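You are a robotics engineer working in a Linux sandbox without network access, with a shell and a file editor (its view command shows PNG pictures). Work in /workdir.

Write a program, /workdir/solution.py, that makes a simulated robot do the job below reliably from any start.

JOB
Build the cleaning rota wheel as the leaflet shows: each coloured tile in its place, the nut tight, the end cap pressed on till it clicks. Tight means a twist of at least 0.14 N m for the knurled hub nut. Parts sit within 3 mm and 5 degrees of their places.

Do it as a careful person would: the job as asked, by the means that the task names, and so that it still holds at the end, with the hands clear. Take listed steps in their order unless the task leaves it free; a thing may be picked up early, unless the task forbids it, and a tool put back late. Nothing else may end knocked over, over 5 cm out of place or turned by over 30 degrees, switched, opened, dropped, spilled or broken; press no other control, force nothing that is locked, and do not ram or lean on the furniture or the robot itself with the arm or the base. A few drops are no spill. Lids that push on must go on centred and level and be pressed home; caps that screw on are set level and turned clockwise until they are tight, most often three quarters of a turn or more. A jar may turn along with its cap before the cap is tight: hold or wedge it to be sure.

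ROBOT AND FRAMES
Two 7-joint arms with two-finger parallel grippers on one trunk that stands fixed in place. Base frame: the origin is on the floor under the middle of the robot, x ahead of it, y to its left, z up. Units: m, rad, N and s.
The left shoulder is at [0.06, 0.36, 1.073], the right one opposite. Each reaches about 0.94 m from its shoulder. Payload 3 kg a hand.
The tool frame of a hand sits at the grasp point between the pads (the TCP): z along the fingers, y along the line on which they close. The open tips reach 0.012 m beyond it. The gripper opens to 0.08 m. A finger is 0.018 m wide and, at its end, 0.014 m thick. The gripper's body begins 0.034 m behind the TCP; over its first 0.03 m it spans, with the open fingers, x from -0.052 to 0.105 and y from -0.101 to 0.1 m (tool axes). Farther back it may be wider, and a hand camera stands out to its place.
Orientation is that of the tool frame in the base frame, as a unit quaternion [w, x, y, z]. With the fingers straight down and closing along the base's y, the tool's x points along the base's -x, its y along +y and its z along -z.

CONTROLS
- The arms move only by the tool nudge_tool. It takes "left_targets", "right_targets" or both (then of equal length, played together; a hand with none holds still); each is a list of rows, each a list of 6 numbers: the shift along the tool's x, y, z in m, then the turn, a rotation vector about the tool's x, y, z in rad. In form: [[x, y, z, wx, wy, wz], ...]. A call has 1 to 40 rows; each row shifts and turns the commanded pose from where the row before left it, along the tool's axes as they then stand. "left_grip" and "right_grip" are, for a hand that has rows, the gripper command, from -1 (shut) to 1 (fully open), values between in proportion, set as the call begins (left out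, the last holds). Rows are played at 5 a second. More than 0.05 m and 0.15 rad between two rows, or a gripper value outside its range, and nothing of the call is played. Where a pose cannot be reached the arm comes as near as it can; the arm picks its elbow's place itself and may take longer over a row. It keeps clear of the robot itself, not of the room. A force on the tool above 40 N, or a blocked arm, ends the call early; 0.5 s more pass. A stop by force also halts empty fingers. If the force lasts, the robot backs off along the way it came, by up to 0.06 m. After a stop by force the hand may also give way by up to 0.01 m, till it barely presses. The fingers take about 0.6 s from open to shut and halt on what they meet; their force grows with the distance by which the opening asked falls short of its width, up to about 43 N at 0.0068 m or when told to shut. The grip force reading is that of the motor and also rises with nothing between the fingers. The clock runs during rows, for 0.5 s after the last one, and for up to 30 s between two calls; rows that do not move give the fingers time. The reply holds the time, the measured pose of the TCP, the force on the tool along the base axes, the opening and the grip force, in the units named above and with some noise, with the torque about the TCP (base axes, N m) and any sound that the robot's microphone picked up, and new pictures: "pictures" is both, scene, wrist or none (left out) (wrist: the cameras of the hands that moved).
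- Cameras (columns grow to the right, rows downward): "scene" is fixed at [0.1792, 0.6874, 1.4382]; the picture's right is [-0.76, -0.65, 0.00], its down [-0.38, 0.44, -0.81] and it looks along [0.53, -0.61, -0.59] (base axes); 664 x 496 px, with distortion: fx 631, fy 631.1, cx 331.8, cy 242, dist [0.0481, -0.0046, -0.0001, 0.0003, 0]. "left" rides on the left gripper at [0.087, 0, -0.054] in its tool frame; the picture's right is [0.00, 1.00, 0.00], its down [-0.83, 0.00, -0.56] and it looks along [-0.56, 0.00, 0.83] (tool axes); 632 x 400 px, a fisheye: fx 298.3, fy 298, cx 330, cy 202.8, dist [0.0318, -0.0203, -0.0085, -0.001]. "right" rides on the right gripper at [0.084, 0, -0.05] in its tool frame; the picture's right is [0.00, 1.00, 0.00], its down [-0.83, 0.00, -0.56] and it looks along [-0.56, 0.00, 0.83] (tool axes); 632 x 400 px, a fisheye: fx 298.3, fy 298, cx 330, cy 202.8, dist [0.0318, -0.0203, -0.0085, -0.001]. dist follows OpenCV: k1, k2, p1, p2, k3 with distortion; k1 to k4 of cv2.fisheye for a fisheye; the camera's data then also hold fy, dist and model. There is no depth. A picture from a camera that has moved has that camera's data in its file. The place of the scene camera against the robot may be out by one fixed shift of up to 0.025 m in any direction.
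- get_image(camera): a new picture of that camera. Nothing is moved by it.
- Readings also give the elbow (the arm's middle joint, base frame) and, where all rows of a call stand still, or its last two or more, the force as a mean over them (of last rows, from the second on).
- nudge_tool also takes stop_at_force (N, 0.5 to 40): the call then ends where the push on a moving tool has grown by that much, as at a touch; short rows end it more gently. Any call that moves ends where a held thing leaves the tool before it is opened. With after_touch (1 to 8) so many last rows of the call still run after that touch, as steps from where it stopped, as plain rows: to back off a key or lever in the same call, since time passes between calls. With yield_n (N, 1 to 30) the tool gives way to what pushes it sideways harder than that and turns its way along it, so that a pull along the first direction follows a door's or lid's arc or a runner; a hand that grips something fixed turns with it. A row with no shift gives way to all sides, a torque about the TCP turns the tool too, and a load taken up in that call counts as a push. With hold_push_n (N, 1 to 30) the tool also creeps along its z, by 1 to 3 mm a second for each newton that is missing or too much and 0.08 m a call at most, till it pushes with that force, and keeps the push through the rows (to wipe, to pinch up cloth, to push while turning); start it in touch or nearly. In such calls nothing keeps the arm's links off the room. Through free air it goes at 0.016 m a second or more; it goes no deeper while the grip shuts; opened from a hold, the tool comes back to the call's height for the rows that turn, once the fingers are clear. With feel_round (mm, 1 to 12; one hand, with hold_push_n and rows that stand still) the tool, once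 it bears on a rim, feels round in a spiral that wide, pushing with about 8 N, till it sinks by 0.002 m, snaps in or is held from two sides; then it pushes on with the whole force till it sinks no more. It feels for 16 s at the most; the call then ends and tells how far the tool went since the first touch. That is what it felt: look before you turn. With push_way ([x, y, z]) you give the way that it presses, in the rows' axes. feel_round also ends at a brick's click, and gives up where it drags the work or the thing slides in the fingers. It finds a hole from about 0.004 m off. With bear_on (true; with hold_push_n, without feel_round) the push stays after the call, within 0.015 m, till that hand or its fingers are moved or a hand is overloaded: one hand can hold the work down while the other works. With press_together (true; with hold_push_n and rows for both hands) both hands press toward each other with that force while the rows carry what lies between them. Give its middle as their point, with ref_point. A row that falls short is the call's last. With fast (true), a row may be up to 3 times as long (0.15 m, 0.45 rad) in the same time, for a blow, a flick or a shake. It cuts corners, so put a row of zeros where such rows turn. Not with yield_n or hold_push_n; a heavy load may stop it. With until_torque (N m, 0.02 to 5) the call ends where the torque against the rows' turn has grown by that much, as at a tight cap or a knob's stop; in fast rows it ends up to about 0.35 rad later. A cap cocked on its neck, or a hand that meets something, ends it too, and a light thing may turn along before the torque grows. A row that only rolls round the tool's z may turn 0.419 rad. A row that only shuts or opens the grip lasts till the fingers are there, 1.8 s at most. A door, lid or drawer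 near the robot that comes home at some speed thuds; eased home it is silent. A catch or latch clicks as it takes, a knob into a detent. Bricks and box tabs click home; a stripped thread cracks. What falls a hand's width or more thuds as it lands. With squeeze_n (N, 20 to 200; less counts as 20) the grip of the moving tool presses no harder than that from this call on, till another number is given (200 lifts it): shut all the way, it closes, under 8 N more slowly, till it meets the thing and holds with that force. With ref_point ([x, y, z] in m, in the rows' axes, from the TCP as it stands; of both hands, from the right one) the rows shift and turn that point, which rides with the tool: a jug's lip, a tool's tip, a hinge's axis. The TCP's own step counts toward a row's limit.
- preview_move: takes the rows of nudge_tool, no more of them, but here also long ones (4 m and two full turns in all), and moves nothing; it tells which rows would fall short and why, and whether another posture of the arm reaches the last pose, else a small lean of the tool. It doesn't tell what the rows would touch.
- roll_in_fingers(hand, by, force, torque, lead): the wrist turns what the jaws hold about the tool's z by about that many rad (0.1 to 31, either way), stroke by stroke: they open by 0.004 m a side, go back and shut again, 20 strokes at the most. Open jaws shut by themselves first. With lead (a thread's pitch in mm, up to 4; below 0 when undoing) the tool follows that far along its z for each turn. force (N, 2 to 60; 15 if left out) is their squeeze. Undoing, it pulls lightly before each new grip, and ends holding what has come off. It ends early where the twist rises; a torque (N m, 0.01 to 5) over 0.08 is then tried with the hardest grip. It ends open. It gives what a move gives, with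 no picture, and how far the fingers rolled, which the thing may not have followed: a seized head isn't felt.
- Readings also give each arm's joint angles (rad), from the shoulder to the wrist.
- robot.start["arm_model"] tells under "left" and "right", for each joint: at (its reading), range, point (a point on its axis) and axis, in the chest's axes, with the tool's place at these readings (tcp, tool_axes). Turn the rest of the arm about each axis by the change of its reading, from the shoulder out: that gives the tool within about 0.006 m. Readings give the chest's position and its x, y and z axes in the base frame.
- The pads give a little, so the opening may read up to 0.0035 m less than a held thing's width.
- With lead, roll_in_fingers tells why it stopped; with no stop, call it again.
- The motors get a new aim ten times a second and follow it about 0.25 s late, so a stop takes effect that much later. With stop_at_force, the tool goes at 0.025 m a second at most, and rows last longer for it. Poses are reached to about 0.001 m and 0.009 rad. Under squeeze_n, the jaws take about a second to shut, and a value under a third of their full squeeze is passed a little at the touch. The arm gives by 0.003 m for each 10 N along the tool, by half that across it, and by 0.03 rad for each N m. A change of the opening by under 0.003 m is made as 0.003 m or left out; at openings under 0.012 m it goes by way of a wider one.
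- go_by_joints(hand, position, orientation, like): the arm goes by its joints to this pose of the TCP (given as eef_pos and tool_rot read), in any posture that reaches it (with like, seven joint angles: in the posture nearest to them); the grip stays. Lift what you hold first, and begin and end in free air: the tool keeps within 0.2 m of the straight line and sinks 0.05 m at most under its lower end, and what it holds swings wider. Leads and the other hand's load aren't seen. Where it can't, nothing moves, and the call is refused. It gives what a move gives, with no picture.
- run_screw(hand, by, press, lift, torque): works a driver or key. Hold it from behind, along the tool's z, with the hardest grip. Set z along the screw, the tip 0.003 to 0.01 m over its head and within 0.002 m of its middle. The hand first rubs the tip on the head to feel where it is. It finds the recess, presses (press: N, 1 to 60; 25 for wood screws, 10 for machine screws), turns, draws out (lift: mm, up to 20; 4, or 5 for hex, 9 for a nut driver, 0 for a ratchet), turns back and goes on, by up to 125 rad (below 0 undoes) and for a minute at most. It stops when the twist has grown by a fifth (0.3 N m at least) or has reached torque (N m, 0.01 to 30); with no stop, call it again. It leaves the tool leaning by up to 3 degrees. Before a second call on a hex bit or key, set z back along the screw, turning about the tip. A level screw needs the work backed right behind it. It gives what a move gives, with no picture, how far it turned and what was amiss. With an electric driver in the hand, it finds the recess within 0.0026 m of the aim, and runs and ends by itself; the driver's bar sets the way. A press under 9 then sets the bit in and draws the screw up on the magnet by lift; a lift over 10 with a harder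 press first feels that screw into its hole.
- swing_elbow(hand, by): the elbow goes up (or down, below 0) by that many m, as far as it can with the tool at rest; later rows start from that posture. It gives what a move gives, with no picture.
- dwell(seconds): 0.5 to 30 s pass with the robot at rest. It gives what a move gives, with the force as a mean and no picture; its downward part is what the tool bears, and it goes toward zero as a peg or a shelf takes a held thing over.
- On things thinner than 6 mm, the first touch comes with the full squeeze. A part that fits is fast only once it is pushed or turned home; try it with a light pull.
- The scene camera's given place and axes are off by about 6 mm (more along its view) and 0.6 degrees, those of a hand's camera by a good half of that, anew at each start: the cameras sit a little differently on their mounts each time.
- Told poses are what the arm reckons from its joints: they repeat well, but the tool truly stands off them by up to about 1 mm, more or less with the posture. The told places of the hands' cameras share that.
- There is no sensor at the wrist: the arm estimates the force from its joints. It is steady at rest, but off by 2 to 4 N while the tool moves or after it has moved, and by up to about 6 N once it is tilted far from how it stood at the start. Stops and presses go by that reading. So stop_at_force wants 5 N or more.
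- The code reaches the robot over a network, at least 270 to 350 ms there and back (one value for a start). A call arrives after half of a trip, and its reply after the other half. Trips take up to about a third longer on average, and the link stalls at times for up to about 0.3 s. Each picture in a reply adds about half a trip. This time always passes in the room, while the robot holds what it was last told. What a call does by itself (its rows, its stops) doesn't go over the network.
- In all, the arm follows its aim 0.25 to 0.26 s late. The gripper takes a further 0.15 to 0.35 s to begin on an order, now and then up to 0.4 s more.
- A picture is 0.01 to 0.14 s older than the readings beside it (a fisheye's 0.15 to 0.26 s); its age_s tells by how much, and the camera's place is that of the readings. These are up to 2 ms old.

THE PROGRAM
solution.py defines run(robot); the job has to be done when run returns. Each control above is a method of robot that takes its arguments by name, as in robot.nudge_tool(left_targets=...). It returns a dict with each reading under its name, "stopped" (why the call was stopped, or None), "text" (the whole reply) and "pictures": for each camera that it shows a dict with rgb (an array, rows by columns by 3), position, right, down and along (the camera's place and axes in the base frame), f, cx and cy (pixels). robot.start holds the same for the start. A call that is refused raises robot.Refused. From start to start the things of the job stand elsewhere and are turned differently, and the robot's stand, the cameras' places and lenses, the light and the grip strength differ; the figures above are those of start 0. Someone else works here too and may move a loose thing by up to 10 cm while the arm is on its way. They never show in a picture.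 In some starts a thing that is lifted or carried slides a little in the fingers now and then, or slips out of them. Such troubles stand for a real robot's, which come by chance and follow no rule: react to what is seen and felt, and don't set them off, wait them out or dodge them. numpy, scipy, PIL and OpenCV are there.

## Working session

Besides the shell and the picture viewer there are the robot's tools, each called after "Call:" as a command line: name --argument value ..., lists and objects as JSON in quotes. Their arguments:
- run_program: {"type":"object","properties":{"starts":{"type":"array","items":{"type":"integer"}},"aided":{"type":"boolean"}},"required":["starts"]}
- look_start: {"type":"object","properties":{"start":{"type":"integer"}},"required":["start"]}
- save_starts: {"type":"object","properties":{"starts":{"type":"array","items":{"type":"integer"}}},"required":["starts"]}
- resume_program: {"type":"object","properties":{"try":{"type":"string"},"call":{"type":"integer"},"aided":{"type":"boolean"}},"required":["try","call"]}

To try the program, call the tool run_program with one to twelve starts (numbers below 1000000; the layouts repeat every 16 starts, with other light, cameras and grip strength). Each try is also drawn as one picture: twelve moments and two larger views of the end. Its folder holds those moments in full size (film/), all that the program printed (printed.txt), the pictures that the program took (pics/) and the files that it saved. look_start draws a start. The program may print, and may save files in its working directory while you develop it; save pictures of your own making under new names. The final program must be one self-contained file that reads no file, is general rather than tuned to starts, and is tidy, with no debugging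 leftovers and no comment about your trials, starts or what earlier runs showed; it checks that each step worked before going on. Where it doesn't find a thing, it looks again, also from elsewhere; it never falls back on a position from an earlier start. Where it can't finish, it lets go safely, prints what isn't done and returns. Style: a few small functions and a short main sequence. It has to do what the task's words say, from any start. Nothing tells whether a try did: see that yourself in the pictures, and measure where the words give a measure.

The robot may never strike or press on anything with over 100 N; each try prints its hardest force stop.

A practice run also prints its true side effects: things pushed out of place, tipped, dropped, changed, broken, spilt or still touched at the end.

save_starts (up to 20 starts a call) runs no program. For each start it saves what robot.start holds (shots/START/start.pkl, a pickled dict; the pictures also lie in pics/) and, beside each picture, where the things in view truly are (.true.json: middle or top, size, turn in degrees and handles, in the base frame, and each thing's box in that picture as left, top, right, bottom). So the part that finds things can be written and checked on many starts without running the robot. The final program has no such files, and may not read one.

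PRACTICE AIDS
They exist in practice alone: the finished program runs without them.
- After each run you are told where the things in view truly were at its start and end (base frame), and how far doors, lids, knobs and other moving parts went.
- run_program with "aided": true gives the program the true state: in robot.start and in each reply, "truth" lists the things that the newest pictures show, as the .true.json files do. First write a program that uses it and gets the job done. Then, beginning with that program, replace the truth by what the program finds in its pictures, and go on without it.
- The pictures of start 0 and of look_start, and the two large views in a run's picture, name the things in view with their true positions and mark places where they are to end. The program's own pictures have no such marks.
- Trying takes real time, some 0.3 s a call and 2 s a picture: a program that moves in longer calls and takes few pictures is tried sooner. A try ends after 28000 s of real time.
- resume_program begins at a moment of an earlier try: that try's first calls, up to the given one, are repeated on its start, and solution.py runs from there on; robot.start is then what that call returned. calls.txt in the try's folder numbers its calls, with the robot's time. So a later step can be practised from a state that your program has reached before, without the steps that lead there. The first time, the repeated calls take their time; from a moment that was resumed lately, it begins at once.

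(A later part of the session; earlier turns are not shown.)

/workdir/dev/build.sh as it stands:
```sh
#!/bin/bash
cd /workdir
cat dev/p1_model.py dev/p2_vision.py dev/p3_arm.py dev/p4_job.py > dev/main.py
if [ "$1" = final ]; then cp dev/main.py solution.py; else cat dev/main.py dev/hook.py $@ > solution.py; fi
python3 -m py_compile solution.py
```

```bash
cd /workdir; head -n 420 dev/p4_job.py | cut -c1-200
```

```text
# ---------------------------------------------------------------- the bench

class Bench:
    """The arms, and what is known of the things on the table."""

    def __init__(self, robot):
        self.arms = [Arm(robot, "left"), Arm(robot, "right")]
        self.base, self.leaflet, self.kit = make_base(), make_leaflet(), make_kit()
        self.stand = NEAR   # where the base's post stood at first
        self.handled = None   # the part that a hand went for last
        self.tight = self.clicked = False

    def use(self, arm):
        for other in self.arms:
            if other is not arm:
                other.park()
        return arm

    def place(self, part):
        return self.base.pose @ part.seat

    def stands_at(self, goal):
        return np.linalg.norm(self.base.pose[:2, 3] - goal) < 0.02

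    def loose(self):
        return [part for part in self.kit.values() if not part.done]

    def missing(self):
        return [part for part in self.loose() if part.pose is None]

    def others(self, part):
        """The other things whose poses are known, with these poses."""
        things = [thing for thing in (self.base, self.leaflet, *self.kit.values()) if thing is not part]
        poses = [self.place(thing) if thing.done else thing.pose for thing in things]
        return [(thing, pose) for thing, pose in zip(things, poses) if pose is not None]

    def covers(self, part):
        """The solids that can hide a part."""
        return [planes for thing, pose in self.others(part) for planes in placed(pose, thing.solids)]

    def obstacles(self, part, post=True):
        points = np.vstack([moved(pose, thing.points) for thing, pose in self.others(part)])
        return points if post else points[np.linalg.norm(points[:, :2] - self.base.pose[:2, 3], axis=1) > 0.005]

    def lane(self, goal):
        """Points all over the stretch of table that the base crosses when its post goes to a goal."""
        plate = moved(self.base.pose, surface(self.base.outline, 0, 0.01))
        return np.vstack([plate + np.r_[goal - self.base.pose[:2, 3], 0] * share for share in (0.4, 1)])


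def overhead(point, aim, height, lean=35 * DEG):
    """The waypoint from which the hand's camera, at that height, looks at a point on the table."""
    axes = tool_pose([0, 0, 0, aim, lean, 0])[:3, :3]
    sight = axes @ (-0.56, 0, 0.83)
    return np.r_[(point[0], point[1], TABLE) + sight * height / sight[2] - axes @ (0.086, 0, -0.052), aim, lean, 0]


def sides(arm, point):
    """The aims and leans with which an arm looks at a point from different sides."""
    across = -90 * DEG * np.sign(arm.shoulder[1])
    ahead = [(arm.bearing(point) + turn * DEG, 40 * DEG) for turn in (0, -45, 45)]
    return (np.pi, 0), (across, 0), (across, 30 * DEG), ahead[0], (-across, 0), *ahead[1:]


def sight_base(bench, arm):
    """Pictures of the base from several sides, each with the base's pose in the camera's frame."""
    base, sightings = bench.base, []
    for x, y in (0.56, 0.05), (0.6, 0.15), (0.6, -0.05), (0.52, 0.05):
        if arm.travel(np.array([x, y, TABLE + 0.27, np.pi, 0, 0])):
            found, share = search(arm.look(), base, [], ANYHOW)
            if share > 0.55:
                break
    else:
        raise Trouble("the rota base was not found")
    post = found[:3, 3]
    for (aim, lean), back in zip(sides(arm, post), (0, 0.04, 0.02, 0, 0.06)):
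        if arm.travel(overhead(post - back * toward(arm.bearing(post)), aim, 0.23, lean)):
            view = arm.look()
            pose, share = fit(view, base, found, ANYHOW, search=0.012)
            if share < 0.55:
                pose, share = search(view, base, [], ANYHOW)
            if share > 0.55:
                sightings.append((view, between(view.camera, pose)))
    return sightings


def calibrate(bench, arm):
    """Finds how the camera truly sits on the hand: in the way that makes all sightings of the base agree."""
    def misses(values):
        error, stand = frame(values[:3], values[3:6]), frame(values[6:9], (0, 0, values[9]))
        rows = [twist(between(stand, view.told @ error @ seen)) / np.repeat((0.0005, 0.002), 3)
                for view, seen in sightings]
        return np.r_[np.ravel(rows), values[:6] / np.repeat((0.006, 0.01), 3), (values[8] - TABLE) / 0.0004]

    for _ in range(3):
        sightings = sight_base(bench, bench.use(arm))
        if len(sightings) >= 3:
            last = sightings[-1][0].told @ sightings[-1][1]
            result = least_squares(misses, np.r_[np.zeros(6), last[:2, 3], TABLE, heading(last)], x_scale=1e-3)
            if np.abs(result.fun).max() < 5:
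                arm.mount_error = frame(result.x[:3], result.x[3:6])
                bench.base.pose = frame(result.x[6:9], (0, 0, result.x[9]))
                return
    raise Trouble(f"the {arm.side} camera could not be calibrated")


def measure_base(bench, view, solids=()):
    """Updates the base's pose from a picture; False if the base is not where it was."""
    pose, share = fit(view, bench.base, bench.base.pose, (0.002, 0.002, 0.001, 0.002, 0.002, 0.02),
                      [*bench.covers(bench.base), *solids], search=0.004)
    if share > 0.5:
        bench.base.pose = pose
    return share > 0.5


def find_base(bench, view):
    """Updates the base's pose from a picture, wherever it stands; False if it is not seen."""
    if measure_base(bench, view):
        return True
    known, bench.base.pose = bench.base.pose, None
    for bench.base.pose in itertools.chain([known], guesses(view, bench.base, [])):
        bench.base.pose = fit(view, bench.base, bench.base.pose, ON_TABLE, bench.covers(bench.base), search=0.012)[0]
        if measure_base(bench, view):
            return True
    bench.base.pose = known
    return False


def look_round(bench, part):
    """Pictures of a part from several sides."""
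    middle, points, views = part.middle(part.pose), bench.obstacles(part), []
    for arm in sorted(bench.arms, key=lambda arm: arm.span(part.pose)):
        for aim, lean in sides(arm, middle) if len(views) < 3 else ():
            waypoint = lifted(overhead(middle, aim, 0.22, lean), middle[2] - TABLE)
            if len(views) < 5 and clearance(hand_solids(0.08), [waypoint], points) > 0.012:
                if arm.posture(waypoint) is not None and bench.use(arm).travel(waypoint):
                    views.append(arm.look())
    return views


def examine(bench, part):
    """Learns how a part lies that is roughly found: it may rest or lean on something, or have tipped over."""
    views = look_round(bench, part)
    part.pose = exact_pose(views, part, part.pose, bench.covers(part)) if views else None
    if part.pose is not None and is_level(part.pose):
        points = moved(np.linalg.inv(part.pose), bench.obstacles(part, post=False))
        gap = -points[distance([prism(part.outline, -1, 0.004)], points) < 0, 2].max(initial=TABLE - part.pose[2, 3])
        part.pose = raised(part.pose, -gap if gap < 0.003 else 0)
    if part.pose is not None and part.domed and tilt(part.pose) < 50 * DEG and shows_bore(views, part, part.pose):
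        part.pose = part.pose_about(part.middle(part.pose), (3.1, 0, 0))


def survey(bench, doubtful=None):
    """Looks over the table, from one place after another, until the base and the loose parts are found."""
    base_found, views = False, []
    for part in bench.loose():
        part.pose = None
    for x, y in (0.75, 0.04), (0.75, -0.2), (0.75, 0.28), (0.62, 0.38), (0.85, 0.35), (0.82, -0.25), (0.62, -0.3):
        arm = bench.use(bench.arms[y < 0])
        if not arm.travel(overhead((x, y), 0, 0.36)):
            continue
        views.append(arm.look())
        if len(views) == 1 or bench.leaflet.pose is None:
            bench.leaflet.pose = next(guesses(views[-1], bench.leaflet, []), bench.leaflet.pose)
        base_found = base_found or find_base(bench, views[-1])
        for part in sorted(bench.loose(), key=lambda part: -part.radius):
            if part.pose is None or distance(bench.covers(part), part.middle(part.pose)[None]) < 0.004:
                pose, share = search(views[-1], part, bench.covers(part))
                part.pose = by_print(views[-1], part, pose) if share > FOUND else None
        if base_found and not bench.missing():
            break
    for part in bench.loose():
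        if part.pose is None or part is doubtful:
            part.pose = rough_pose(views, part, bench.covers(part)) if part.pose is None else part.pose
            if part.pose is not None:
                examine(bench, part)


# ---------------------------------------------------------------- planning

def is_level(pose):
    return tilt(pose) < 5 * DEG


def lying(part):
    """The pose in which a part is taken to lie: tilted no more than one move of the hand can put right."""
    if is_level(part.pose):
        return levelled(part.pose)
    hinge = np.cross(part.pose[:3, 2], (0, 0, 1))
    excess = frame(turn=hinge / np.linalg.norm(hinge) * max(tilt(part.pose) - 70 * DEG, 0))
    return part.pose_about(part.middle(part.pose), twist(excess @ part.pose)[3:])


def grasps(part, seating):
    """Ways to hold a part: (cost, aim and lean in the part's frame, how far the TCP stands back from its middle)."""
    if part.is_tile:
        stances = ((30, 0.016), (25, 0.016), (20, 0.022), (35, 0.01)) if seating else \
            ((15, 0), (0, 0), (30, 0.004), (15, 0.022), (0, -0.022))
        return [(rank * 0.4, side * 90 * DEG, lean * DEG, back)
                for side in (-1, 1) for rank, (lean, back) in enumerate(stances)]
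    leans, shifts = ((40, 35, 45) if seating else (30, 15, 40, 48)), [0]
    if not is_level(part.pose):
        leans, shifts = (15, 30, 0, 40, 48, -12, -22), (0, -0.005, 0.005)
    return [(rank * 0.5 + abs(shift) * 200, aim * DEG, lean * DEG, 0.007 * np.sin(lean * DEG) + shift)
            for aim in range(0, 360, 15) for rank, lean in enumerate(leans) for shift in shifts]


def holding(part, pose, aim, lean, back):
    """The waypoint at which the fingers hold a part that has this pose; the hand rolls only a little with it."""
    clear = 0.0075 if part.is_tile else part.height - part.grip_depth + 0.002
    tips = 0.012 * np.cos(lean) + 0.009 * abs(np.sin(lean))
    waypoint = as_waypoint(pose @ tool_pose(np.r_[(0, 0, clear + tips) - back * toward(aim), aim, lean, 0]))
    return np.r_[waypoint[:5], np.clip(waypoint[5], -14 * DEG, 14 * DEG)]


def lifted(waypoint, height, back=0.0):
    return waypoint + np.r_[-back * toward(waypoint[3])[:2], height, 0, 0, 0]


def clearance(solids, waypoints, points):
    """The least distance from solids that ride with the tool to the points."""
    least = 0.02
    for pose in map(tool_pose, waypoints):
        near = points[(np.linalg.norm(points - pose[:3, 3], axis=1) < 0.17) & (points[:, 2] > pose[2, 3] - 0.05)]
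        if len(near):
            least = min(least, distance(solids, moved(np.linalg.inv(pose), near)).min())
    return least


class Plan:
    """How an arm takes a part and carries it, turning it, to above its seat or a spot on the table."""

    def __init__(self, arm, part, grasp, start, goal, turn, seating):
        self.arm, self.part, self.grasp, self.seating = arm, part, grasp, seating
        self.start, self.take = start, holding(part, start, *grasp[1:])
        self.goal = frame(goal[:3, 3], (0, 0, self.take[3] + turn - grasp[1]))
        self.put = holding(part, self.goal, *grasp[1:])
        self.put[3] = self.take[3] + turn
        self.hover = TABLE + POST + 0.012 - goal[2, 3] if seating and not part.is_tile else 0.03
        self.cost = grasp[0] + 0.2 * abs(turn) + 3 * abs(self.take[5])
        self.opening, self.joints, self.lift = 0.08, None, 0.04

    def route(self):
        """Low over the table, then to the seat from behind, so that the hand trails."""
        carry, behind = TABLE + self.lift - self.goal[2, 3], 0.11 * self.seating
        rise, high = max(TABLE + self.lift - self.start[2, 3], 0.03), max(carry, self.hover)
        return [self.take, lifted(self.take, rise), lifted(self.put, carry, behind),
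                lifted(self.put, high, behind), lifted(self.put, high), lifted(self.put, self.hover)]

    def room_to_grip(self, points):
        """How wide the fingers may open round the part, and a cost for how near they come to things."""
        descent = [lifted(self.take, height) for height in (0, 0.01, 0.025)]
        beside = points[points[:, 2] > hand_bottom(self.take, self.part.width) - 0.0005]
        for margin in 0.016, 0.011, 0.007:
            room = clearance(hand_solids(self.part.width + margin), descent, beside)
            if room > margin / 4:
                break
        cost = (max(0.008 - room, 0) / 0.003) ** 2 + (0.016 - margin) * 200 if room > 0.001 else np.inf
        return self.part.width + margin, cost

    def room_to_carry(self, points):
        """Chooses the lowest carrying height that clears everything, and returns a cost for it."""
        part, tall = self.part, points[points[:, 2] > TABLE + 0.03] if self.seating else points
        if (part.is_tile or not self.seating) and clearance(hand_solids(part.width + 0.01), [self.put], tall) < 0.004:
            return np.inf
        load = hand_solids(part.width) + placed(between(tool_pose(self.take), self.start), part.solids)
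        for self.lift in 0.04, 0.07, POST + 0.02:
            way = filled_in(self.route()[1:-1], 0.015, 0.15)
            if clearance(load, way, points[points[:, 2] > TABLE + self.lift - 0.012]) > 0.005:
                return (self.lift - 0.04) * 35
        return np.inf


def turns(arm, part, grasp, start, goal, seating):
    """By how much the hand may turn on its way with a part that it holds like this."""
    take = holding(part, start, *grasp[1:])
    askew = abs(tool_pose(take)[:3, 1] @ start[:3, 2])
    if askew > (0.35 if part.is_tile else 0.1) or hand_bottom(take, part.width + 0.016) < TABLE + 0.0005:
        return []
    if part.is_tile or (part.marks and seating):
        turn = wrapped(heading(goal) + grasp[1] - take[3])
        return [turn, turn - np.sign(turn) * 2 * np.pi][:1 + (abs(turn) > 150 * DEG)]
    if not is_level(start):
        return [0, wrapped(arm.bearing(goal[:3, 3]) - take[3])]
    if abs(wrapped(take[3] - arm.bearing(start[:3, 3]))) > 100 * DEG:
        return []
    return [0] if part.marks else [wrapped(arm.bearing(goal[:3, 3]) + off * DEG - take[3]) for off in (-35, 0, 35)]


def reachable_plans(bench, part, legs, seating):
    """The plans for legs (start, goal, cost) that an arm can follow, cheapest first."""
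    found = []
    for arm in bench.arms:
        plans = [(Plan(arm, part, grasp, start, goal, turn, seating), cost)
                 for start, goal, cost in legs if max(arm.span(start), arm.span(goal)) < 0.93
                 for grasp in grasps(part, seating) for turn in turns(arm, part, grasp, start, goal, seating)]
        routes = [[lifted(plan.take, 0.15), *plan.route(), plan.put] for plan, _ in plans]
        for (plan, cost), joints, strain in zip(plans, *arm.chain.rate(routes)):
            plan.joints, plan.cost = joints, plan.cost + cost + strain
            found.append(plan)
    return sorted((plan for plan in found if np.isfinite(plan.cost)), key=lambda plan: plan.cost)


def clearest(bench, part, plans):
    """The cheapest of the plans once the things in their way are counted."""
    best, least, points, grips = None, np.inf, bench.obstacles(part), {}
    for plan in itertools.takewhile(lambda plan: plan.cost < least, plans):
        if plan.grasp not in grips:
            grips[plan.grasp] = plan.room_to_grip(points)
        plan.opening, cost = grips[plan.grasp]
        plan.cost += cost
        plan.cost += plan.room_to_carry(points) if plan.cost < least else 0
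        if plan.cost < least:
            best, least = plan, plan.cost
    return best


def free_spots(bench, part, keep_clear=()):
    """Poses near the robot in which a part would lie clear of the other things and of the base's lane."""
    taken = np.r_[bench.obstacles(part), bench.lane(NEAR), bench.lane(bench.stand), *keep_clear][:, :2]
    places = [(x, y) for x in np.arange(0.53 + part.radius, 0.76, 0.04) for y in np.arange(-0.34, 0.48, 0.04)]
    places = [place for place in places if np.linalg.norm(taken - place, axis=1).min() > part.radius + 0.015]
    chosen = []
    for place in sorted(places, key=lambda place: np.hypot(place[0] - 0.55, place[1] - bench.base.pose[1, 3])):
        if all(np.hypot(*np.subtract(place, other)) > 0.07 for other in chosen):
            chosen.append(place)
    headings = np.arange(0, 360, 30) * DEG if part.is_tile else [heading(part.pose)]
    return [frame((*place, TABLE), (0, 0, angle)) for place in chosen[:8] for angle in headings]


def plan_aside(bench, part, keep_clear=()):
    """A plan that lays a part out of the way."""
    legs = [(lying(part), spot, 0) for spot in free_spots(bench, part, keep_clear)]
    return clearest(bench, part, reachable_plans(bench, part, legs if part.is_tile else legs[:4], False))


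def best_plan(bench, part):
    """A plan that seats the part, or else one that lays it where the arms can get it to its seat."""
    start, seat = lying(part), bench.place(part)
    direct = clearest(bench, part, reachable_plans(bench, part, [(start, seat, 0)], True))
    if direct and direct.cost < 2.5:
        return direct
    onward = {}
    for plan in reachable_plans(bench, part, [(spot, seat, 2) for spot in free_spots(bench, part)], True):
        onward.setdefault(id(plan.start), (start, plan.start, plan.cost))
    relay = clearest(bench, part, reachable_plans(bench, part, list(onward.values())[:24 if part.is_tile else 3], False))
    return min(filter(None, (direct, relay)), key=lambda plan: plan.cost, default=None)


# ---------------------------------------------------------------- handling

def holds(arm, part):
    return abs(arm.opening - part.width + 0.0015) < 0.003


def look_closely(bench, plan):
    """Takes the open hand to above a part and looks at it. False if it lies otherwise than planned."""
    arm, part = bench.use(plan.arm), plan.part
    if not arm.travel(lifted(plan.take, 0.05), plan.joints):
        raise Trouble(f"the {arm.side} hand did not get to the {part.name}")
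    arm.grip(plan.opening)
    if not is_level(part.pose):
        return True
    view = arm.look()
    pose, share = fit(view, part, part.pose, ON_TABLE, bench.covers(part))
    if share < CONFIRMED:
        raise Trouble(f"the {part.name} is not where it was")
    part.pose = by_print(view, part, pose)
    return is_level(part.pose) and near(plan.start, part.pose, 0.007, 10 * DEG)


def pick(plan):
    """Grips the part. Returns its pose in the tool's frame."""
    arm, part = plan.arm, plan.part
    take = holding(part, lying(part), *plan.grasp[1:])
    plan.take = np.r_[take[:3], plan.take[3] + wrapped(take[3] - plan.take[3]), take[4:]]
    arm.move(tool_pose(lifted(take, 0.022)))
    if arm.move(tool_pose(take), 0.005, stop_at_force=9) and arm.pose[2, 3] > take[2] + 0.004:
        raise Trouble(f"the fingers met something beside the {part.name}")
    arm.grip(0)
    if not holds(arm, part):
        raise Trouble(f"the fingers missed the {part.name}")
    held = between(arm.pose, part.pose)
    held[1, 3] = 0
    return held


def measure_held(view, part, held):
    """The pose of a held part in the tool's frame, as a picture shows it: it may have slid."""
    if not holds(view.arm, part):
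        raise Trouble(f"the {part.name} slipped out of the fingers")
    for scale in 1, 2.5:
        pose, share = fit(view, part, view.tool @ held, np.multiply(IN_HAND, scale), about=view.tool, search=0.004 * scale)
        if share > CONFIRMED and near(view.tool @ held, pose, 0.008, 8 * DEG):
            return between(view.tool, pose)
    raise Trouble(f"the {part.name} slid in the fingers")


def line_up(bench, plan, held):
    """The tool's pose that seats the held part, by a fresh picture of part and base, and the part's place in it."""
    arm, part = plan.arm, plan.part
    view = arm.look()
    held = measure_held(view, part, held)
    if not measure_base(bench, view, placed(view.tool @ held, part.solids)):
        raise Trouble("the base is not where it was")
    seat = bench.place(part)
    turn = heading(seat if part.is_tile or part.marks else view.tool @ held)
    return frame(seat[:3, 3], (0, 0, turn)) @ np.linalg.inv(held), held[:3, 3]


def insert(bench, plan, held):
    """Lowers a tile into its pocket or a ring onto the post; where it catches, tries again a little to one side."""
    arm, part = plan.arm, plan.part
    entry = (RIB if part.is_tile else POST) - part.seat[2, 3]
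    for attempt in range(9):
        goal, middle = line_up(bench, plan, held)
        goal = frame(0.0006 * np.sqrt(attempt) * toward(2.4 * attempt)) @ goal
        if not arm.settle(raised(goal, entry + 0.003), middle):
            arm.move(raised(goal, entry - 0.006), 0.002, stop_at_force=6)
            if arm.pose[2, 3] > goal[2, 3] + entry - 0.0035 and not part.is_tile and attempt % 2:
```

```bash
cd /workdir; tail -n +421 dev/p4_job.py | cut -c1-200; cat dev/hook.py; cat dev/drop.py; cat /tmp/x.py; cat dev/sum.sh
```

```text
                arm.feel_down()
            if arm.pose[2, 3] < goal[2, 3] + entry - 0.0035:
                return goal
        arm.move(raised(arm.pose, 0.012 + 0.013 * part.is_tile))
    raise Trouble(f"the {part.name} did not go into its place")


def lower_ring(bench, plan, goal):
    """Guides a ring down the post, past its shoulder, as far as the hand has room."""
    arm, points = plan.arm, bench.obstacles(plan.part, post=False)
    solids = hand_solids(plan.part.width + 0.009)
    for height in np.arange(0.0005, arm.pose[2, 3] - goal[2, 3], 0.001):
        if distance(solids, moved(np.linalg.inv(raised(goal, height)), points)).min() > 0.001:
            arm.move(raised(goal, height), 0.004, stop_at_force=8)
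            for _ in range(2):
                if arm.pose[2, 3] > goal[2, 3] + height + 0.005 and holds(arm, plan.part):
                    arm.feel_down()
            return


def let_go(arm, part):
    arm.grip(max(part.width + 0.009, arm.opening))
    arm.move(raised(arm.pose, 0.045))


def put_back(plan):
    """Returns what the hand still holds to where it was taken, by the way it came."""
    arm, way = plan.arm, filled_in(plan.route())
    if holds(arm, plan.part):
        reached = np.linalg.norm(way[:, :3] - arm.pose[:3, 3], axis=1).argmin()
        if reached > 1:
            arm.follow(way[reached:0:-1])
        arm.move(tool_pose(plan.take), 0.004, stop_at_force=6)
    let_go(arm, plan.part)


def carry(bench, plan):
    """Carries out a plan. Afterwards the part's pose is known again."""
    arm, part, bench.handled = plan.arm, plan.part, plan.part
    if not look_closely(bench, plan):
        return
    try:
        held = pick(plan)
        if arm.follow(plan.route()):
            raise Trouble(f"the {part.name} " + ("met something" if holds(arm, part) else "slipped out") + " on its way")
        if plan.seating:
            goal = insert(bench, plan, held)
            if not part.is_tile:
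                lower_ring(bench, plan, goal)
        elif holds(arm, part):
            arm.move(tool_pose(plan.put), 0.005, stop_at_force=7)
    except Trouble:
        put_back(plan)
        raise
    let_go(arm, part)
    view = arm.look()
    if plan.seating:
        part.done = True
        measure_base(bench, view)
        part.done = False
    expected = bench.place(part) if plan.seating else plan.goal
    pose, share = fit(view, part, expected, ANYHOW if plan.seating else ON_TABLE, bench.covers(part))
    if share < CONFIRMED:
        raise Trouble(f"the {part.name} is not where it was put")
    part.pose = pose
    if not is_level(plan.start):
        examine(bench, part)


def in_place(bench, part):
    if part.pose is None:
        return False
    off = between(bench.place(part), part.pose)
    if part.is_tile:
        proud = moved(off, at_height(part.outline, 0))[:, 2].max()
        return np.linalg.norm(off[:2, 3]) < 0.0023 and abs(heading(off)) < 3.5 * DEG and proud < 0.0042
    depth = max(0.004, 9e-5 / part.radius)   # a picture tells a ring's height by its size, so coarsely for a small one
    return np.linalg.norm(off[:2, 3]) < 0.0025 and abs(off[2, 3]) < depth and tilt(off) < 5 * DEG


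def over_post(bench, height, leans=(0,)):
    """Takes the hand that gets there best to above the post and measures the base anew.
    Returns that arm and its waypoint at that height on the post's axis."""
    post, options = bench.base.pose[:3, 3], []
    for arm in bench.arms:
        ends = [np.r_[post[:2], TABLE + height, arm.bearing(post) + aim * DEG, lean * DEG, 0]
                for lean in leans for aim in ((-15, 15) if lean else (135, 180, 225))]
        joints, strains = arm.chain.rate([[lifted(end, 0.09), end] for end in ends])
        options += [(strain + 3 * end[4] + arm.parked, arm, end, posture) for strain, end, posture in zip(strains, ends, joints)]
    cost, arm, end, posture = min(options, key=lambda option: option[0])
    if np.isinf(cost) or not bench.use(arm).travel(lifted(end, 0.03), posture):
        raise Trouble("the post is out of reach")
    arm.grip(0.046)
    if not measure_base(bench, arm.look()):
        raise Trouble("the base is not where it was")
    return arm, np.r_[bench.base.pose[:2, 3], end[2:]]


def slide_base(bench, goal):
    """Slides the base over the table by the top of its post."""
    arm, grasp = over_post(bench, POST + 0.004, (0, 35))
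    if not arm.move(tool_pose(grasp), 0.005, stop_at_force=9):
        arm.grip(0)
        if arm.opening > 0.004:
            arm.move(tool_pose(np.r_[goal, grasp[2:]]), 0.005, stop_at_force=25)
            bench.base.pose[:2, 3] = arm.pose[:2, 3]
    arm.grip(0.03)
    arm.move(raised(arm.pose, 0.03))
    if not find_base(bench, arm.look()):
        raise Trouble("the base did not slide as it should")


def in_lane(bench, goal):
    """The loose parts that the base would run into on its way to a goal."""
    lane = bench.lane(goal)
    return [part for part in bench.loose() if part.pose is not None
            and distance(placed(part.pose, [prism(part.outline, -0.02, part.height)]), lane).min() < 0.005]


def make_way(bench, part):
    """Makes room round a part: lays a neighbour aside, or slides the base off."""
    around = [other for other in (bench.base, *bench.loose()) if other is not part and other.pose is not None]
    gaps = [distance(placed(other.pose, other.solids), moved(part.pose, part.points)).min() for other in around]
    for gap, other in sorted(zip(gaps, around), key=lambda pair: pair[0]):
        if gap < 0.04 and other is bench.base:
            away = other.pose[:2, 3] - part.pose[:2, 3]
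            rides = part.pose[2, 3] > TABLE + PLATE - 0.002
            goal = NEAR if rides else other.pose[:2, 3] + 0.045 * away / np.linalg.norm(away)
            if goal[0] < FARTHEST and not bench.stands_at(goal) and set(in_lane(bench, goal)) <= {part}:
                slide_base(bench, goal)
                return survey(bench, part)
        elif gap < 0.04:
            plan = plan_aside(bench, other, [moved(part.pose, part.points * 1.6)])
            if plan:
                return carry(bench, plan)
    raise Trouble(f"no hand can get at the {part.name}")


def set_aside(bench, part):
    """Lays a part flat on a free spot, or makes room to do so."""
    plan = plan_aside(bench, part)
    if plan:
        carry(bench, plan)
    else:
        make_way(bench, part)


# ---------------------------------------------------------------- the job

def persist(bench, step, *arguments):
    """Repeats a step until it reports success; after trouble, everything is looked at anew."""
    troubles = 0
    for _ in range(25):
        try:
            if step(bench, *arguments):
                return
        except Trouble as trouble:
            troubles += 1
            if troubles > 7:
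                raise
            print(f"{trouble}; looking again")
            survey(bench, bench.handled)
    raise Trouble("the work makes no headway")


def move_base(bench, goal):
    """One move toward having the base's post at a goal; True when it is there."""
    if not bench.stands_at(goal):
        blocking = in_lane(bench, goal)
        if blocking:
            set_aside(bench, blocking[0])
        else:
            slide_base(bench, goal)
    return bench.stands_at(goal)


def mount(bench, part):
    """One move toward having the part in its place; True when it is there."""
    if part.pose is None:
        raise Trouble(f"the {part.name} is not to be seen")
    if not in_place(bench, part):
        plan = best_plan(bench, part) if is_level(part.pose) else None
        if plan and (plan.cost < 6 or bench.stands_at(NEAR)):
            carry(bench, plan)
        elif bench.stands_at(NEAR) or not is_level(part.pose) or part.pose[2, 3] > TABLE + 0.005:
            set_aside(bench, part)
        else:
            move_base(bench, NEAR)
    part.done = in_place(bench, part)
    return part.done


def tighten(bench):
    """Runs the nut down the thread; True when the twist has reached the torque with the nut on the collar."""
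    nut = bench.kit["nut"]
    arm, grasp = over_post(bench, nut.seat[2, 3] + 0.0145)
    if arm.move(tool_pose(grasp), 0.005, stop_at_force=9):
        raise Trouble("the fingers met something beside the nut")
    arm.settle(tool_pose(grasp), np.zeros(3))
    stalled = False
    while not stalled and arm.pose[2, 3] > TABLE + NUT_TIGHT + 0.011:
        stopped = arm.read(arm.robot.roll_in_fingers(hand=arm.side, by=15, force=15, lead=PITCH, torque=TORQUE))
        stalled = "torque" in str(stopped) and arm.reply["fingers rolled"] < 1.5
        if stopped and "torque" not in stopped:
            break
    let_go(arm, nut)
    pose, share = fit(arm.look(), nut, bench.base.pose @ frame((0, 0, NUT_TIGHT + 0.002)), ON_POST)
    height = between(bench.base.pose, pose)[2, 3] if share > CONFIRMED else NUT_LOOSE
    nut.seat = frame((0, 0, np.clip(height, NUT_TIGHT, NUT_LOOSE)))
    bench.tight = stalled and height < NUT_TIGHT + 0.003
    return bench.tight


def press_cap(bench):
    """Sets the cap on and presses it with the shut fingertips; True when its click has been heard."""
    cap = bench.kit["cap"]
    if not cap.done and not mount(bench, cap):
        return False
    arm, touch = over_post(bench, cap.seat[2, 3] + cap.height + 0.0135)
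    arm.grip(0)
    arm.settle(tool_pose(lifted(touch, 0.012)), np.zeros(3))
    for force in 15, 28:
        arm.move(tool_pose(lifted(touch, -0.025)), 0.003, stop_at_force=force)
        bench.clicked = any(word in each.heard for each in bench.arms for word in ("snap", "click"))
        arm.move(tool_pose(lifted(touch, 0.012)), 0.005)
        if bench.clicked:
            return True
    let_go(arm, cap)
    cap.done = fit(arm.look(), cap, bench.place(cap), ON_POST)[1] > CONFIRMED
    raise Trouble("the cap did not click")


def assemble(bench):
    for arm in bench.arms[::-1]:
        calibrate(bench, arm)
    survey(bench)
    bench.stand = bench.base.pose[:2, 3].copy()
    for part in list(bench.kit.values())[:-1]:
        persist(bench, mount, part)
    persist(bench, tighten)
    persist(bench, move_base, np.minimum(bench.stand, (FARTHEST, 1)))
    for arm in bench.arms:
        arm.heard = ""
    persist(bench, press_cap)


def run(robot):
    bench = Bench(robot)
    try:
        assemble(bench)
    except (Trouble, robot.Refused) as trouble:
        undone = [f"{part.name} not in place" for part in bench.loose()]
        undone += ["nut not tight"] * (not bench.tight) + ["cap not clicked on"] * (not bench.clicked)
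        print(f"Stopped because {trouble}. Not done: {', '.join(undone)}.")
    for arm in bench.arms:
        arm.park()


# ================= development hooks
import pickle, time, os, sys, traceback
np.set_printoptions(precision=2, suppress=True, linewidth=200)
_NAME = {"room": "room number wheel", "week": "week disc", "brass": "brass collar", "knurled": "hub nut", "end": "end cap", "rota": "base", "spacer": "spacer bush"}
_log = open("log.txt", "w", buffering=1)
_N = dict(calls=0, fit=0, bench=None, quiet=0)
_print = print
def log(*a): _print(f"[{_N['calls']}]", *a, file=_log)
def print(*a, **k): log("PRINT", *a); _print(*a, **k)
def _fmt(T):
    t = twist(T); return f"{t[:3]*1e3} r{t[3:]/DEG}"
class _Spy:
    def __init__(s, r): s._r = r; s.start = r.start; s.Refused = r.Refused
    def __getattr__(s, n):
        f = getattr(s._r, n)
        def g(**k):
            try: r = f(**k)
            except s.Refused as e:
                log("REFUSED", n, e); raise
            _N['calls'] += 1
            side = k.get('hand') or ('left' if 'left_targets' in k else 'right')
            if 'truth' in r: _N['truth'] = r['truth']
            extra = [l for l in r['text'].split('\n') if not l.startswith(('left_', 'right_', 'chest', 't:', 'left joints', 'right joints', 'stops so far', 'hardest'))]
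            opts = {a: (round(b, 3) if isinstance(b, float) else b) for a, b in k.items() if not a.endswith('targets') and a not in ('like', 'orientation', 'position', 'hand', 'pictures')}
            if side + '_eef_pos' in r and not ('pictures' in k and not extra):
                log('  .', n[:5], side[0], len(k.get(side + '_targets', [])), opts or '', f"t={r['t']}", r[side + '_eef_pos'], 'F', r[side + '_force'], 'op', r[side + '_opening'], ('q', r[side+'_joint angles']) if n.startswith('go') else '', ' | '.join(extra))
            return r
        return g
_fit = fit
def fit(view, part, start, spread, solids=(), about=None, search=0.006):
    pose, share = _fit(view, part, start, spread, solids, about, search)
    _N['fit'] += 1
    log(f"  fit#{_N['fit']} {part.name} share={share:.2f} at {pose[:3,3]*1e3} h={heading(pose)/DEG:.1f} tilt={tilt(pose)/DEG:.1f} change {_fmt(between(start, pose))}" + (f" held {between(view.tool,pose)[:3,3]*1e3}" if about is not None else ""))
    os.makedirs("fits", exist_ok=True)
    if not hasattr(view, 'saved'):
        view.saved = f"v{_N['calls']:04d}"
        pickle.dump(dict(picture=view.picture, tool=view.tool, opening=view.arm.opening, err=view.arm.mount_error, truth=_N.get('truth')), open(f"fits/{view.saved}.pkl", "wb"))
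    pickle.dump(dict(view=view.saved, name=part.name, start=start, spread=spread, solids=list(solids), about=about, search=search, pose=pose, share=share), open(f"fits/f{_N['fit']:04d}.pkl", "wb"))
    return pose, share
def _wrap(name, after=None):
    f = globals()[name]
    def g(*a, **k):
        t = time.process_time(); log(">", name, *[x.name for x in a if isinstance(x, Part)], *[x.side for x in a if isinstance(x, Arm)])
        r = f(*a, **k)
        if after: log("<", name, after(r, *a), f"cpu {time.process_time()-t:.1f}")
        return r
    globals()[name] = g
def _state(bench):
    return dict(err=[a.mount_error for a in bench.arms], parked=[a.parked for a in bench.arms], base=bench.base.pose, stand=bench.stand, leaflet=bench.leaflet.pose, kit={k: (p.pose, p.done) for k, p in bench.kit.items()}, nut=bench.kit['nut'].seat)
def _restore(bench, s):
    for a, e, p in zip(bench.arms, s['err'], s['parked']): a.mount_error, a.parked = e, p
    bench.base.pose, bench.leaflet.pose, bench.stand = s['base'], s['leaflet'], s['stand']
    for k, (p, d) in s['kit'].items(): bench.kit[k].pose, bench.kit[k].done = p, d
def _ck(r, bench, *a):
    pickle.dump(_state(bench), open(f"state{_N['calls']}.pkl", "wb")); return f"checkpoint {_N['calls']}"
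_wrap('calibrate', lambda r, b, arm: _fmt(arm.mount_error) + ' base ' + _fmt(b.base.pose))
_wrap('survey', lambda r, b, *a: str({k: None if p.pose is None else (p.pose[:2, 3] * 1e3).round().tolist() for k, p in b.kit.items()}) + ' leaflet ' + ('None' if b.leaflet.pose is None else _fmt(b.leaflet.pose)) + _ck(r, b))
for _n in 'best_plan', 'plan_aside': _wrap(_n, lambda p, *a: None if p is None else f"{p.arm.side} take {p.take[:3]} aim {p.take[3]/DEG:.0f}->{p.put[3]/DEG:.0f} lean {p.take[4]/DEG:.0f}->{p.put[4]/DEG:.0f} roll {p.take[5]/DEG:.0f} back {p.grasp[3]:.3f} open {p.opening:.3f} lift {p.lift} seating {p.seating} goal {p.goal[:2,3]} cost {p.cost:.1f} q {p.joints}")
_wrap('mount', _ck)
for _n in 'tighten', 'press_cap', 'make_way', 'put_back', 'insert': _wrap(_n, lambda r, *a: str(r if isinstance(r, bool) else type(r)))
_wrap('slide_base', _ck)
def _truth(part):
    w = {"hub nut": "nut"}.get(part.name, part.name.split()[0])
    return [(t['centre'], t['tilt'], t['yaw']) for t in _N.get('truth') or [] if w in t['name']]
def _pp(part, p): return 'None' if p is None else f"middle {part.middle(p)*1e3} tilt {tilt(p)/DEG:.0f} toward {np.arctan2(p[1,2],p[0,2])/DEG:.0f} h {heading(p)/DEG:.0f} TRUE {_truth(part)}"
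def _dump(kind, views, part, solids, rough=None):
    pickle.dump(dict(views=[dict(picture=v.picture, tool=v.tool, opening=0.05, err=v.arm.mount_error) for v in views], name=part.name, solids=solids, rough=rough, truth=_N.get('truth')), open(f"{kind}{_N['calls']:04d}.pkl", "wb"))
_wrap('rough_pose', lambda r, views, part, solids: (_dump('rough', views, part, solids), _pp(part, r))[1])
_wrap('free_pose', lambda r, views, part, rough, solids: (_dump('free', views, part, solids, rough), _pp(part, r[0]) + f" match {r[1]:.2f} views {len(views)}")[1])
_wrap('examine', lambda r, b, part: _pp(part, part.pose))
_in_place = in_place
def in_place(b, part):
    if part.pose is None: return False
    r = _in_place(b, part); off = between(b.place(part), part.pose)
    if np.linalg.norm(off[:2, 3]) < 0.03: log('in_place', part.name, r, _fmt(off))
    return r
_run = run
def run(robot):
    try: _run(_Spy(robot))
    except Exception:
        log(traceback.format_exc()); _print(traceback.format_exc()[-600:])
    log('END cpu', time.process_time())
def _drop(bench, part, x, y, z, turn=0.0, tip=(0, 0, 0)):
    """Drops the part with its underside's middle at (x, y, z) in the base's frame."""
    log("=== DROP", part.name, x, y, z, turn, tip)
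    goal = bench.base.pose @ frame((x, y, z))
    legs = [(lying(part), frame(goal[:3, 3], (0, 0, heading(part.pose) + turn)), 0)]
    plans = reachable_plans(bench, part, legs, False)
    pts = bench.obstacles(part)
    for plan in plans:
        plan.opening = min(part.width + 0.012, 0.08)
        if clearance(hand_solids(plan.opening), [plan.take, plan.put], pts[pts[:, 2] > hand_bottom(plan.take, part.width)]) > 0.002: break
    else:
        log("no drop plan"); return False
    arm = plan.arm
    look_closely(bench, plan); held = pick(plan)
    high = 0.125
    arm.follow([plan.take, lifted(plan.take, TABLE + high - plan.start[2, 3]), lifted(plan.put, TABLE + high - plan.goal[2, 3]), plan.put])
    if np.any(tip): arm.move(arm.pose @ frame(turn=tip))
    arm.grip(part.width + 0.015); arm.move(raised(arm.pose, 0.04)); arm.look()
    log("dropped:", _truth(part)); part.done = False; bench.handled = part
    return True
def _lay(bench, part):
    if part.pose is None: raise Trouble(f"the {part.name} is not to be seen")
    if is_level(part.pose) and part.pose[2, 3] < TABLE + 0.003 and not in_lane(bench, bench.base.pose[:2, 3] + 1e-4).count(part): return True
    set_aside(bench, part)
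def _recover(bench, part, step=None):
    survey(bench, part); log("after survey", _pp(part, part.pose))
    try: persist(bench, step or _lay, part)
    except Trouble as t:
        log("FAILED", t); return False
    log("=== RECOVERED", _pp(part, part.pose)); return True
def _flip(bench, part):
    log("=== FLIP", part.name); bench.handled = part
    zax = np.array([0, 0, 1.0])
    for n in range(4):
        if n == 0 or is_level(part.pose):
            part.pose = part.pose_about(part.middle(part.pose) + (0, 0, 0.002), toward(2.0) * 70 * DEG)
        elif part.pose[:3, 2] @ zax > 0:
            part.pose = part.pose_about(part.middle(part.pose), twist(part.pose @ frame(turn=(np.pi, 0, 0)))[3:])
        plan = plan_aside(bench, part)
        if plan is None: log("no flip plan"); return
        zax = (tool_pose(plan.put) @ np.linalg.inv(tool_pose(plan.take)))[:3, :3] @ (zax if is_level(frame(turn=np.cross((0,0,1), zax))) else -part.pose[:3, 2])
        try: carry(bench, plan)
        except Trouble as t: log(t)
        tr = _truth(part); log("flip step", n, tr, zax)
        survey(bench, part); log("after survey", _pp(part, part.pose))
        if tr and tr[0][1] > 170: return
        if tr and tr[0][1] < 10: zax = np.array([0, 0, 1.0])
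def assemble(bench):
    for arm in bench.arms[::-1]: calibrate(bench, arm)
    survey(bench)
    bench.stand = bench.base.pose[:2, 3].copy()
    if bench.stand[0] < 0.71:
        _flip(bench, bench.kit['cap'])
        persist(bench, _lay, bench.kit['cap']); log("=== LAID", _truth(bench.kit['cap']))
        return
    for part in list(bench.kit.values())[:-1]:
        if part.name == 'hub nut': _flip(bench, part)
        persist(bench, mount, part)
    persist(bench, tighten)
#!/bin/bash
# summary of oddities in a run's log
for d in "$@"; do echo "=== $d"; grep -h "PRINT\|REFUSED\|in_place.*False\|< examine\|< rough\|feel_round\|< tighten\|< press_cap\|Traceback\|< slide\|END" $d/log.txt | cut -c1-200
awk '/> insert/{n=0;f=1} f&&/held/{n++; nm=$3" "$4} /< insert/{if(n>1)print "   insert tries",n,nm; f=0}' $d/log.txt
grep "in_place.*True" $d/log.txt | awk '{$1="";$2="";print}' | sort -u | tr -s ' ' | tr '\n' ';' | cut -c1-900; echo; done
```

```bash
cd /workdir; dev/build.sh; wc -l solution.py
```

```text
1504 solution.py
```

Call:
run_program --starts '[17,18,19,20,21,22]'

```text
start 17: the program ran to its end; ended at 924 s after 378 calls; force stops 0; side effects: none; picture: runs/022_start17/film.png
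truly, at the start (base frame, m): rota base middle [0.689, 0.061, 0.79], turned -96.0 degrees; red chore tile middle [0.764, 0.313, 0.748], turned -93.0 degrees; yellow chore tile middle [0.587, 0.285, 0.748], turned -92.0 degrees; blue chore tile middle [0.687, -0.173, 0.748], turned -102.0 degrees; orange chore tile middle [0.772, -0.168, 0.748], turned -75.0 degrees; green chore tile middle [0.696, 0.31, 0.748], turned -89.0 degrees; purple chore tile middle [0.582, -0.167, 0.748], turned -71.0 degrees; spacer bush middle [0.845, -0.134, 0.749], turned -98.0 degrees; room number wheel middle [0.902, 0.369, 0.749], turned -72.0 degrees; week disc middle [0.823, -0.286, 0.746], turned -108.0 degrees; brass collar middle [0.866, 0.107, 0.745], turned -105.0 degrees; knurled hub nut middle [0.733, -0.29, 0.748], turned -117.0 degrees; end cap middle [0.618, -0.334, 0.748], turned -109.0 degrees
truly, at the end (base frame, m): rota base middle [0.686, 0.062, 0.79], turned -97.0 degrees; red chore tile middle [0.616, 0.071, 0.762], turned -97.0 degrees; yellow chore tile middle [0.647, -0.004, 0.762], turned -37.0 degrees; blue chore tile middle [0.729, -0.016, 0.762], turned 23.0 degrees; orange chore tile middle [0.78, 0.05, 0.762], turned 82.0 degrees; green chore tile middle [0.748, 0.126, 0.762], turned 143.0 degrees; purple chore tile middle [0.666, 0.137, 0.762], turned -157.0 degrees; room number wheel middle [0.698, 0.06, 0.781], turned -97.0 degrees; week disc middle [0.698, 0.061, 0.797], turned -95.0 degrees; brass collar middle [0.698, 0.061, 0.808], turned -152.0 degrees; knurled hub nut middle [0.698, 0.061, 0.822], turned -124.0 degrees; end cap middle [0.698, 0.061, 0.841], turned -50.0 degrees
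the blue tile is not where it was; looking again

start 18: the program ran to its end; ended at 888 s after 345 calls; force stops 0; side effects: none; picture: runs/022_start18/film.png
truly, at the start (base frame, m): rota base middle [0.684, 0.045, 0.79], turned -96.0 degrees; red chore tile middle [0.759, 0.298, 0.748], turned -80.0 degrees; yellow chore tile middle [0.573, 0.277, 0.748], turned -112.0 degrees; blue chore tile middle [0.696, -0.185, 0.748], turned -91.0 degrees; orange chore tile middle [0.767, -0.191, 0.748], turned -86.0 degrees; green chore tile middle [0.681, 0.3, 0.748], turned -84.0 degrees; purple chore tile middle [0.623, -0.192, 0.748], turned -83.0 degrees; spacer bush middle [0.88, -0.112, 0.749], turned -112.0 degrees; room number wheel middle [0.89, 0.368, 0.749], turned -105.0 degrees; week disc middle [0.849, -0.277, 0.746], turned -97.0 degrees; brass collar middle [0.832, 0.23, 0.745], turned -86.0 degrees; knurled hub nut middle [0.857, -0.183, 0.748], turned -98.0 degrees; end cap middle [0.555, -0.198, 0.748], turned -104.0 degrees
truly, at the end (base frame, m): rota base middle [0.682, 0.045, 0.79], turned -96.0 degrees; red chore tile middle [0.612, 0.052, 0.762], turned -96.0 degrees; yellow chore tile middle [0.646, -0.023, 0.762], turned -36.0 degrees; blue chore tile middle [0.727, -0.031, 0.762], turned 24.0 degrees; orange chore tile middle [0.775, 0.036, 0.762], turned 84.0 degrees; green chore tile middle [0.742, 0.11, 0.762], turned 144.0 degrees; purple chore tile middle [0.661, 0.119, 0.762], turned -156.0 degrees; room number wheel middle [0.694, 0.043, 0.781], turned -96.0 degrees; week disc middle [0.694, 0.043, 0.797], turned -95.0 degrees; brass collar middle [0.694, 0.043, 0.808], turned -87.0 degrees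; knurled hub nut middle [0.694, 0.044, 0.822], turned -91.0 degrees; end cap middle [0.694, 0.044, 0.841], turned -127.0 degrees

start 19: the program ran to its end; ended at 984 s after 372 calls; force stops 0; side effects: none; picture: runs/022_start19/film.png
truly, at the start (base frame, m): rota base middle [0.7, 0.052, 0.79], turned -86.0 degrees; red chore tile middle [0.773, 0.289, 0.748], turned -83.0 degrees; yellow chore tile middle [0.598, 0.285, 0.748], turned -97.0 degrees; blue chore tile middle [0.693, -0.199, 0.748], turned -88.0 degrees; orange chore tile middle [0.772, -0.183, 0.748], turned -95.0 degrees; green chore tile middle [0.679, 0.269, 0.748], turned -95.0 degrees; purple chore tile middle [0.612, -0.18, 0.748], turned -97.0 degrees; spacer bush middle [0.877, -0.049, 0.749], turned -89.0 degrees; room number wheel middle [0.899, 0.344, 0.749], turned -94.0 degrees; week disc middle [0.845, -0.231, 0.746], turned -88.0 degrees; brass collar middle [0.882, 0.146, 0.745], turned -97.0 degrees; knurled hub nut middle [0.801, -0.336, 0.748], turned -75.0 degrees; end cap middle [0.664, -0.288, 0.748], turned -88.0 degrees; leaflet middle [1.02, 0.016, 0.873], turned -87.0 degrees
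truly, at the end (base frame, m): rota base middle [0.697, 0.054, 0.79], turned -86.0 degrees; red chore tile middle [0.627, 0.049, 0.762], turned -86.0 degrees; yellow chore tile middle [0.673, -0.019, 0.762], turned -26.0 degrees; blue chore tile middle [0.754, -0.014, 0.762], turned 34.0 degrees; orange chore tile middle [0.791, 0.059, 0.762], turned 94.0 degrees; green chore tile middle [0.746, 0.128, 0.762], turned 154.0 degrees; purple chore tile middle [0.663, 0.123, 0.762], turned -146.0 degrees; room number wheel middle [0.709, 0.055, 0.781], turned -87.0 degrees; week disc middle [0.709, 0.055, 0.797], turned -85.0 degrees; brass collar middle [0.709, 0.054, 0.808], turned -145.0 degrees; knurled hub nut middle [0.709, 0.055, 0.822], turned -32.0 degrees; end cap middle [0.709, 0.055, 0.841], turned -96.0 degrees
the purple tile is not where it was; looking again

start 20: the program ran to its end; ended at 1051 s after 425 calls; force stops 0; side effects: none; picture: runs/022_start20/film.png
truly, at the start (base frame, m): rota base middle [0.736, 0.055, 0.79], turned -88.0 degrees; red chore tile middle [0.784, 0.307, 0.748], turned -87.0 degrees; yellow chore tile middle [0.602, 0.331, 0.748], turned -87.0 degrees; blue chore tile middle [0.696, -0.181, 0.748], turned -95.0 degrees; orange chore tile middle [0.77, -0.164, 0.748], turned -94.0 degrees; green chore tile middle [0.702, 0.305, 0.748], turned -71.0 degrees; purple chore tile middle [0.603, -0.19, 0.748], turned -75.0 degrees; spacer bush middle [0.832, -0.144, 0.749], turned -84.0 degrees; room number wheel middle [0.944, 0.291, 0.749], turned -91.0 degrees; week disc middle [0.861, -0.227, 0.746], turned -98.0 degrees; brass collar middle [0.847, 0.229, 0.745], turned -97.0 degrees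; knurled hub nut middle [0.777, -0.303, 0.748], turned -91.0 degrees; end cap middle [0.622, -0.302, 0.748], turned -88.0 degrees
truly, at the end (base frame, m): rota base middle [0.735, 0.055, 0.79], turned -86.0 degrees; red chore tile middle [0.665, 0.049, 0.762], turned -86.0 degrees; yellow chore tile middle [0.711, -0.018, 0.762], turned -26.0 degrees; blue chore tile middle [0.793, -0.013, 0.762], turned 34.0 degrees; orange chore tile middle [0.829, 0.062, 0.762], turned 94.0 degrees; green chore tile middle [0.783, 0.13, 0.762], turned 154.0 degrees; purple chore tile middle [0.701, 0.124, 0.762], turned -146.0 degrees; room number wheel middle [0.747, 0.056, 0.781], turned -85.0 degrees; week disc middle [0.747, 0.056, 0.797], turned -84.0 degrees; brass collar middle [0.747, 0.055, 0.808], turned -99.0 degrees; knurled hub nut middle [0.747, 0.055, 0.822], turned -97.0 degrees; end cap middle [0.747, 0.055, 0.841], turned -97.0 degrees
the base is not where it was; looking again
the base is not where it was; looking again

start 21: the program ran to its end; ended at 1068 s after 431 calls; force stops 0; side effects: none; picture: runs/022_start21/film.png
truly, at the start (base frame, m): rota base middle [0.751, 0.044, 0.79], turned -86.0 degrees; red chore tile middle [0.758, 0.261, 0.748], turned -94.0 degrees; yellow chore tile middle [0.581, 0.291, 0.748], turned -72.0 degrees; blue chore tile middle [0.69, -0.178, 0.748], turned -88.0 degrees; orange chore tile middle [0.762, -0.184, 0.748], turned -96.0 degrees; green chore tile middle [0.679, 0.31, 0.748], turned -86.0 degrees; purple chore tile middle [0.573, -0.105, 0.748], turned -90.0 degrees; spacer bush middle [0.85, -0.173, 0.749], turned -58.0 degrees; room number wheel middle [0.899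, 0.372, 0.749], turned -83.0 degrees; week disc middle [0.833, -0.291, 0.746], turned -86.0 degrees; brass collar middle [0.904, 0.221, 0.745], turned -107.0 degrees; knurled hub nut middle [0.74, -0.288, 0.748], turned -58.0 degrees; end cap middle [0.609, -0.29, 0.748], turned -108.0 degrees
truly, at the end (base frame, m): rota base middle [0.735, 0.062, 0.79], turned -86.0 degrees; red chore tile middle [0.665, 0.057, 0.762], turned -86.0 degrees; yellow chore tile middle [0.711, -0.011, 0.762], turned -26.0 degrees; blue chore tile middle [0.793, -0.006, 0.762], turned 34.0 degrees; orange chore tile middle [0.83, 0.069, 0.762], turned 94.0 degrees; green chore tile middle [0.783, 0.137, 0.762], turned 154.0 degrees; purple chore tile middle [0.701, 0.131, 0.762], turned -146.0 degrees; room number wheel middle [0.747, 0.063, 0.781], turned -87.0 degrees; week disc middle [0.747, 0.063, 0.797], turned -82.0 degrees; brass collar middle [0.747, 0.063, 0.808], turned -169.0 degrees; knurled hub nut middle [0.747, 0.063, 0.822], turned -66.0 degrees; end cap middle [0.747, 0.063, 0.841], turned -117.0 degrees
the yellow tile slipped out on its way; looking again
the purple tile is not where it was; looking again

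start 22: the program ran to its end; ended at 1057 s after 417 calls; force stops 0; side effects: none; picture: runs/022_start22/film.png
truly, at the start (base frame, m): rota base middle [0.766, 0.052, 0.79], turned -90.0 degrees; red chore tile middle [0.764, 0.265, 0.748], turned -86.0 degrees; yellow chore tile middle [0.595, 0.328, 0.748], turned -92.0 degrees; blue chore tile middle [0.686, -0.194, 0.748], turned -98.0 degrees; orange chore tile middle [0.761, -0.194, 0.748], turned -84.0 degrees; green chore tile middle [0.682, 0.329, 0.748], turned -98.0 degrees; purple chore tile middle [0.573, -0.093, 0.748], turned -108.0 degrees; spacer bush middle [0.881, -0.123, 0.749], turned -112.0 degrees; room number wheel middle [0.939, 0.269, 0.749], turned -88.0 degrees; week disc middle [0.844, -0.23, 0.746], turned -112.0 degrees; brass collar middle [0.84, 0.227, 0.745], turned -82.0 degrees; knurled hub nut middle [0.724, -0.334, 0.748], turned -64.0 degrees; end cap middle [0.603, -0.186, 0.748], turned -83.0 degrees
truly, at the end (base frame, m): rota base middle [0.741, 0.053, 0.79], turned -85.0 degrees; red chore tile middle [0.671, 0.046, 0.762], turned -85.0 degrees; yellow chore tile middle [0.718, -0.021, 0.762], turned -26.0 degrees; blue chore tile middle [0.799, -0.015, 0.762], turned 35.0 degrees; orange chore tile middle [0.835, 0.06, 0.762], turned 95.0 degrees; green chore tile middle [0.788, 0.128, 0.762], turned 155.0 degrees; purple chore tile middle [0.706, 0.122, 0.762], turned -145.0 degrees; room number wheel middle [0.753, 0.053, 0.781], turned -85.0 degrees; week disc middle [0.753, 0.054, 0.797], turned -83.0 degrees; brass collar middle [0.753, 0.054, 0.808], turned -84.0 degrees; knurled hub nut middle [0.753, 0.054, 0.822],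 turned -21.0 degrees; end cap middle [0.753, 0.054, 0.841], turned -107.0 degrees
the purple tile slid in the fingers; looking again
```

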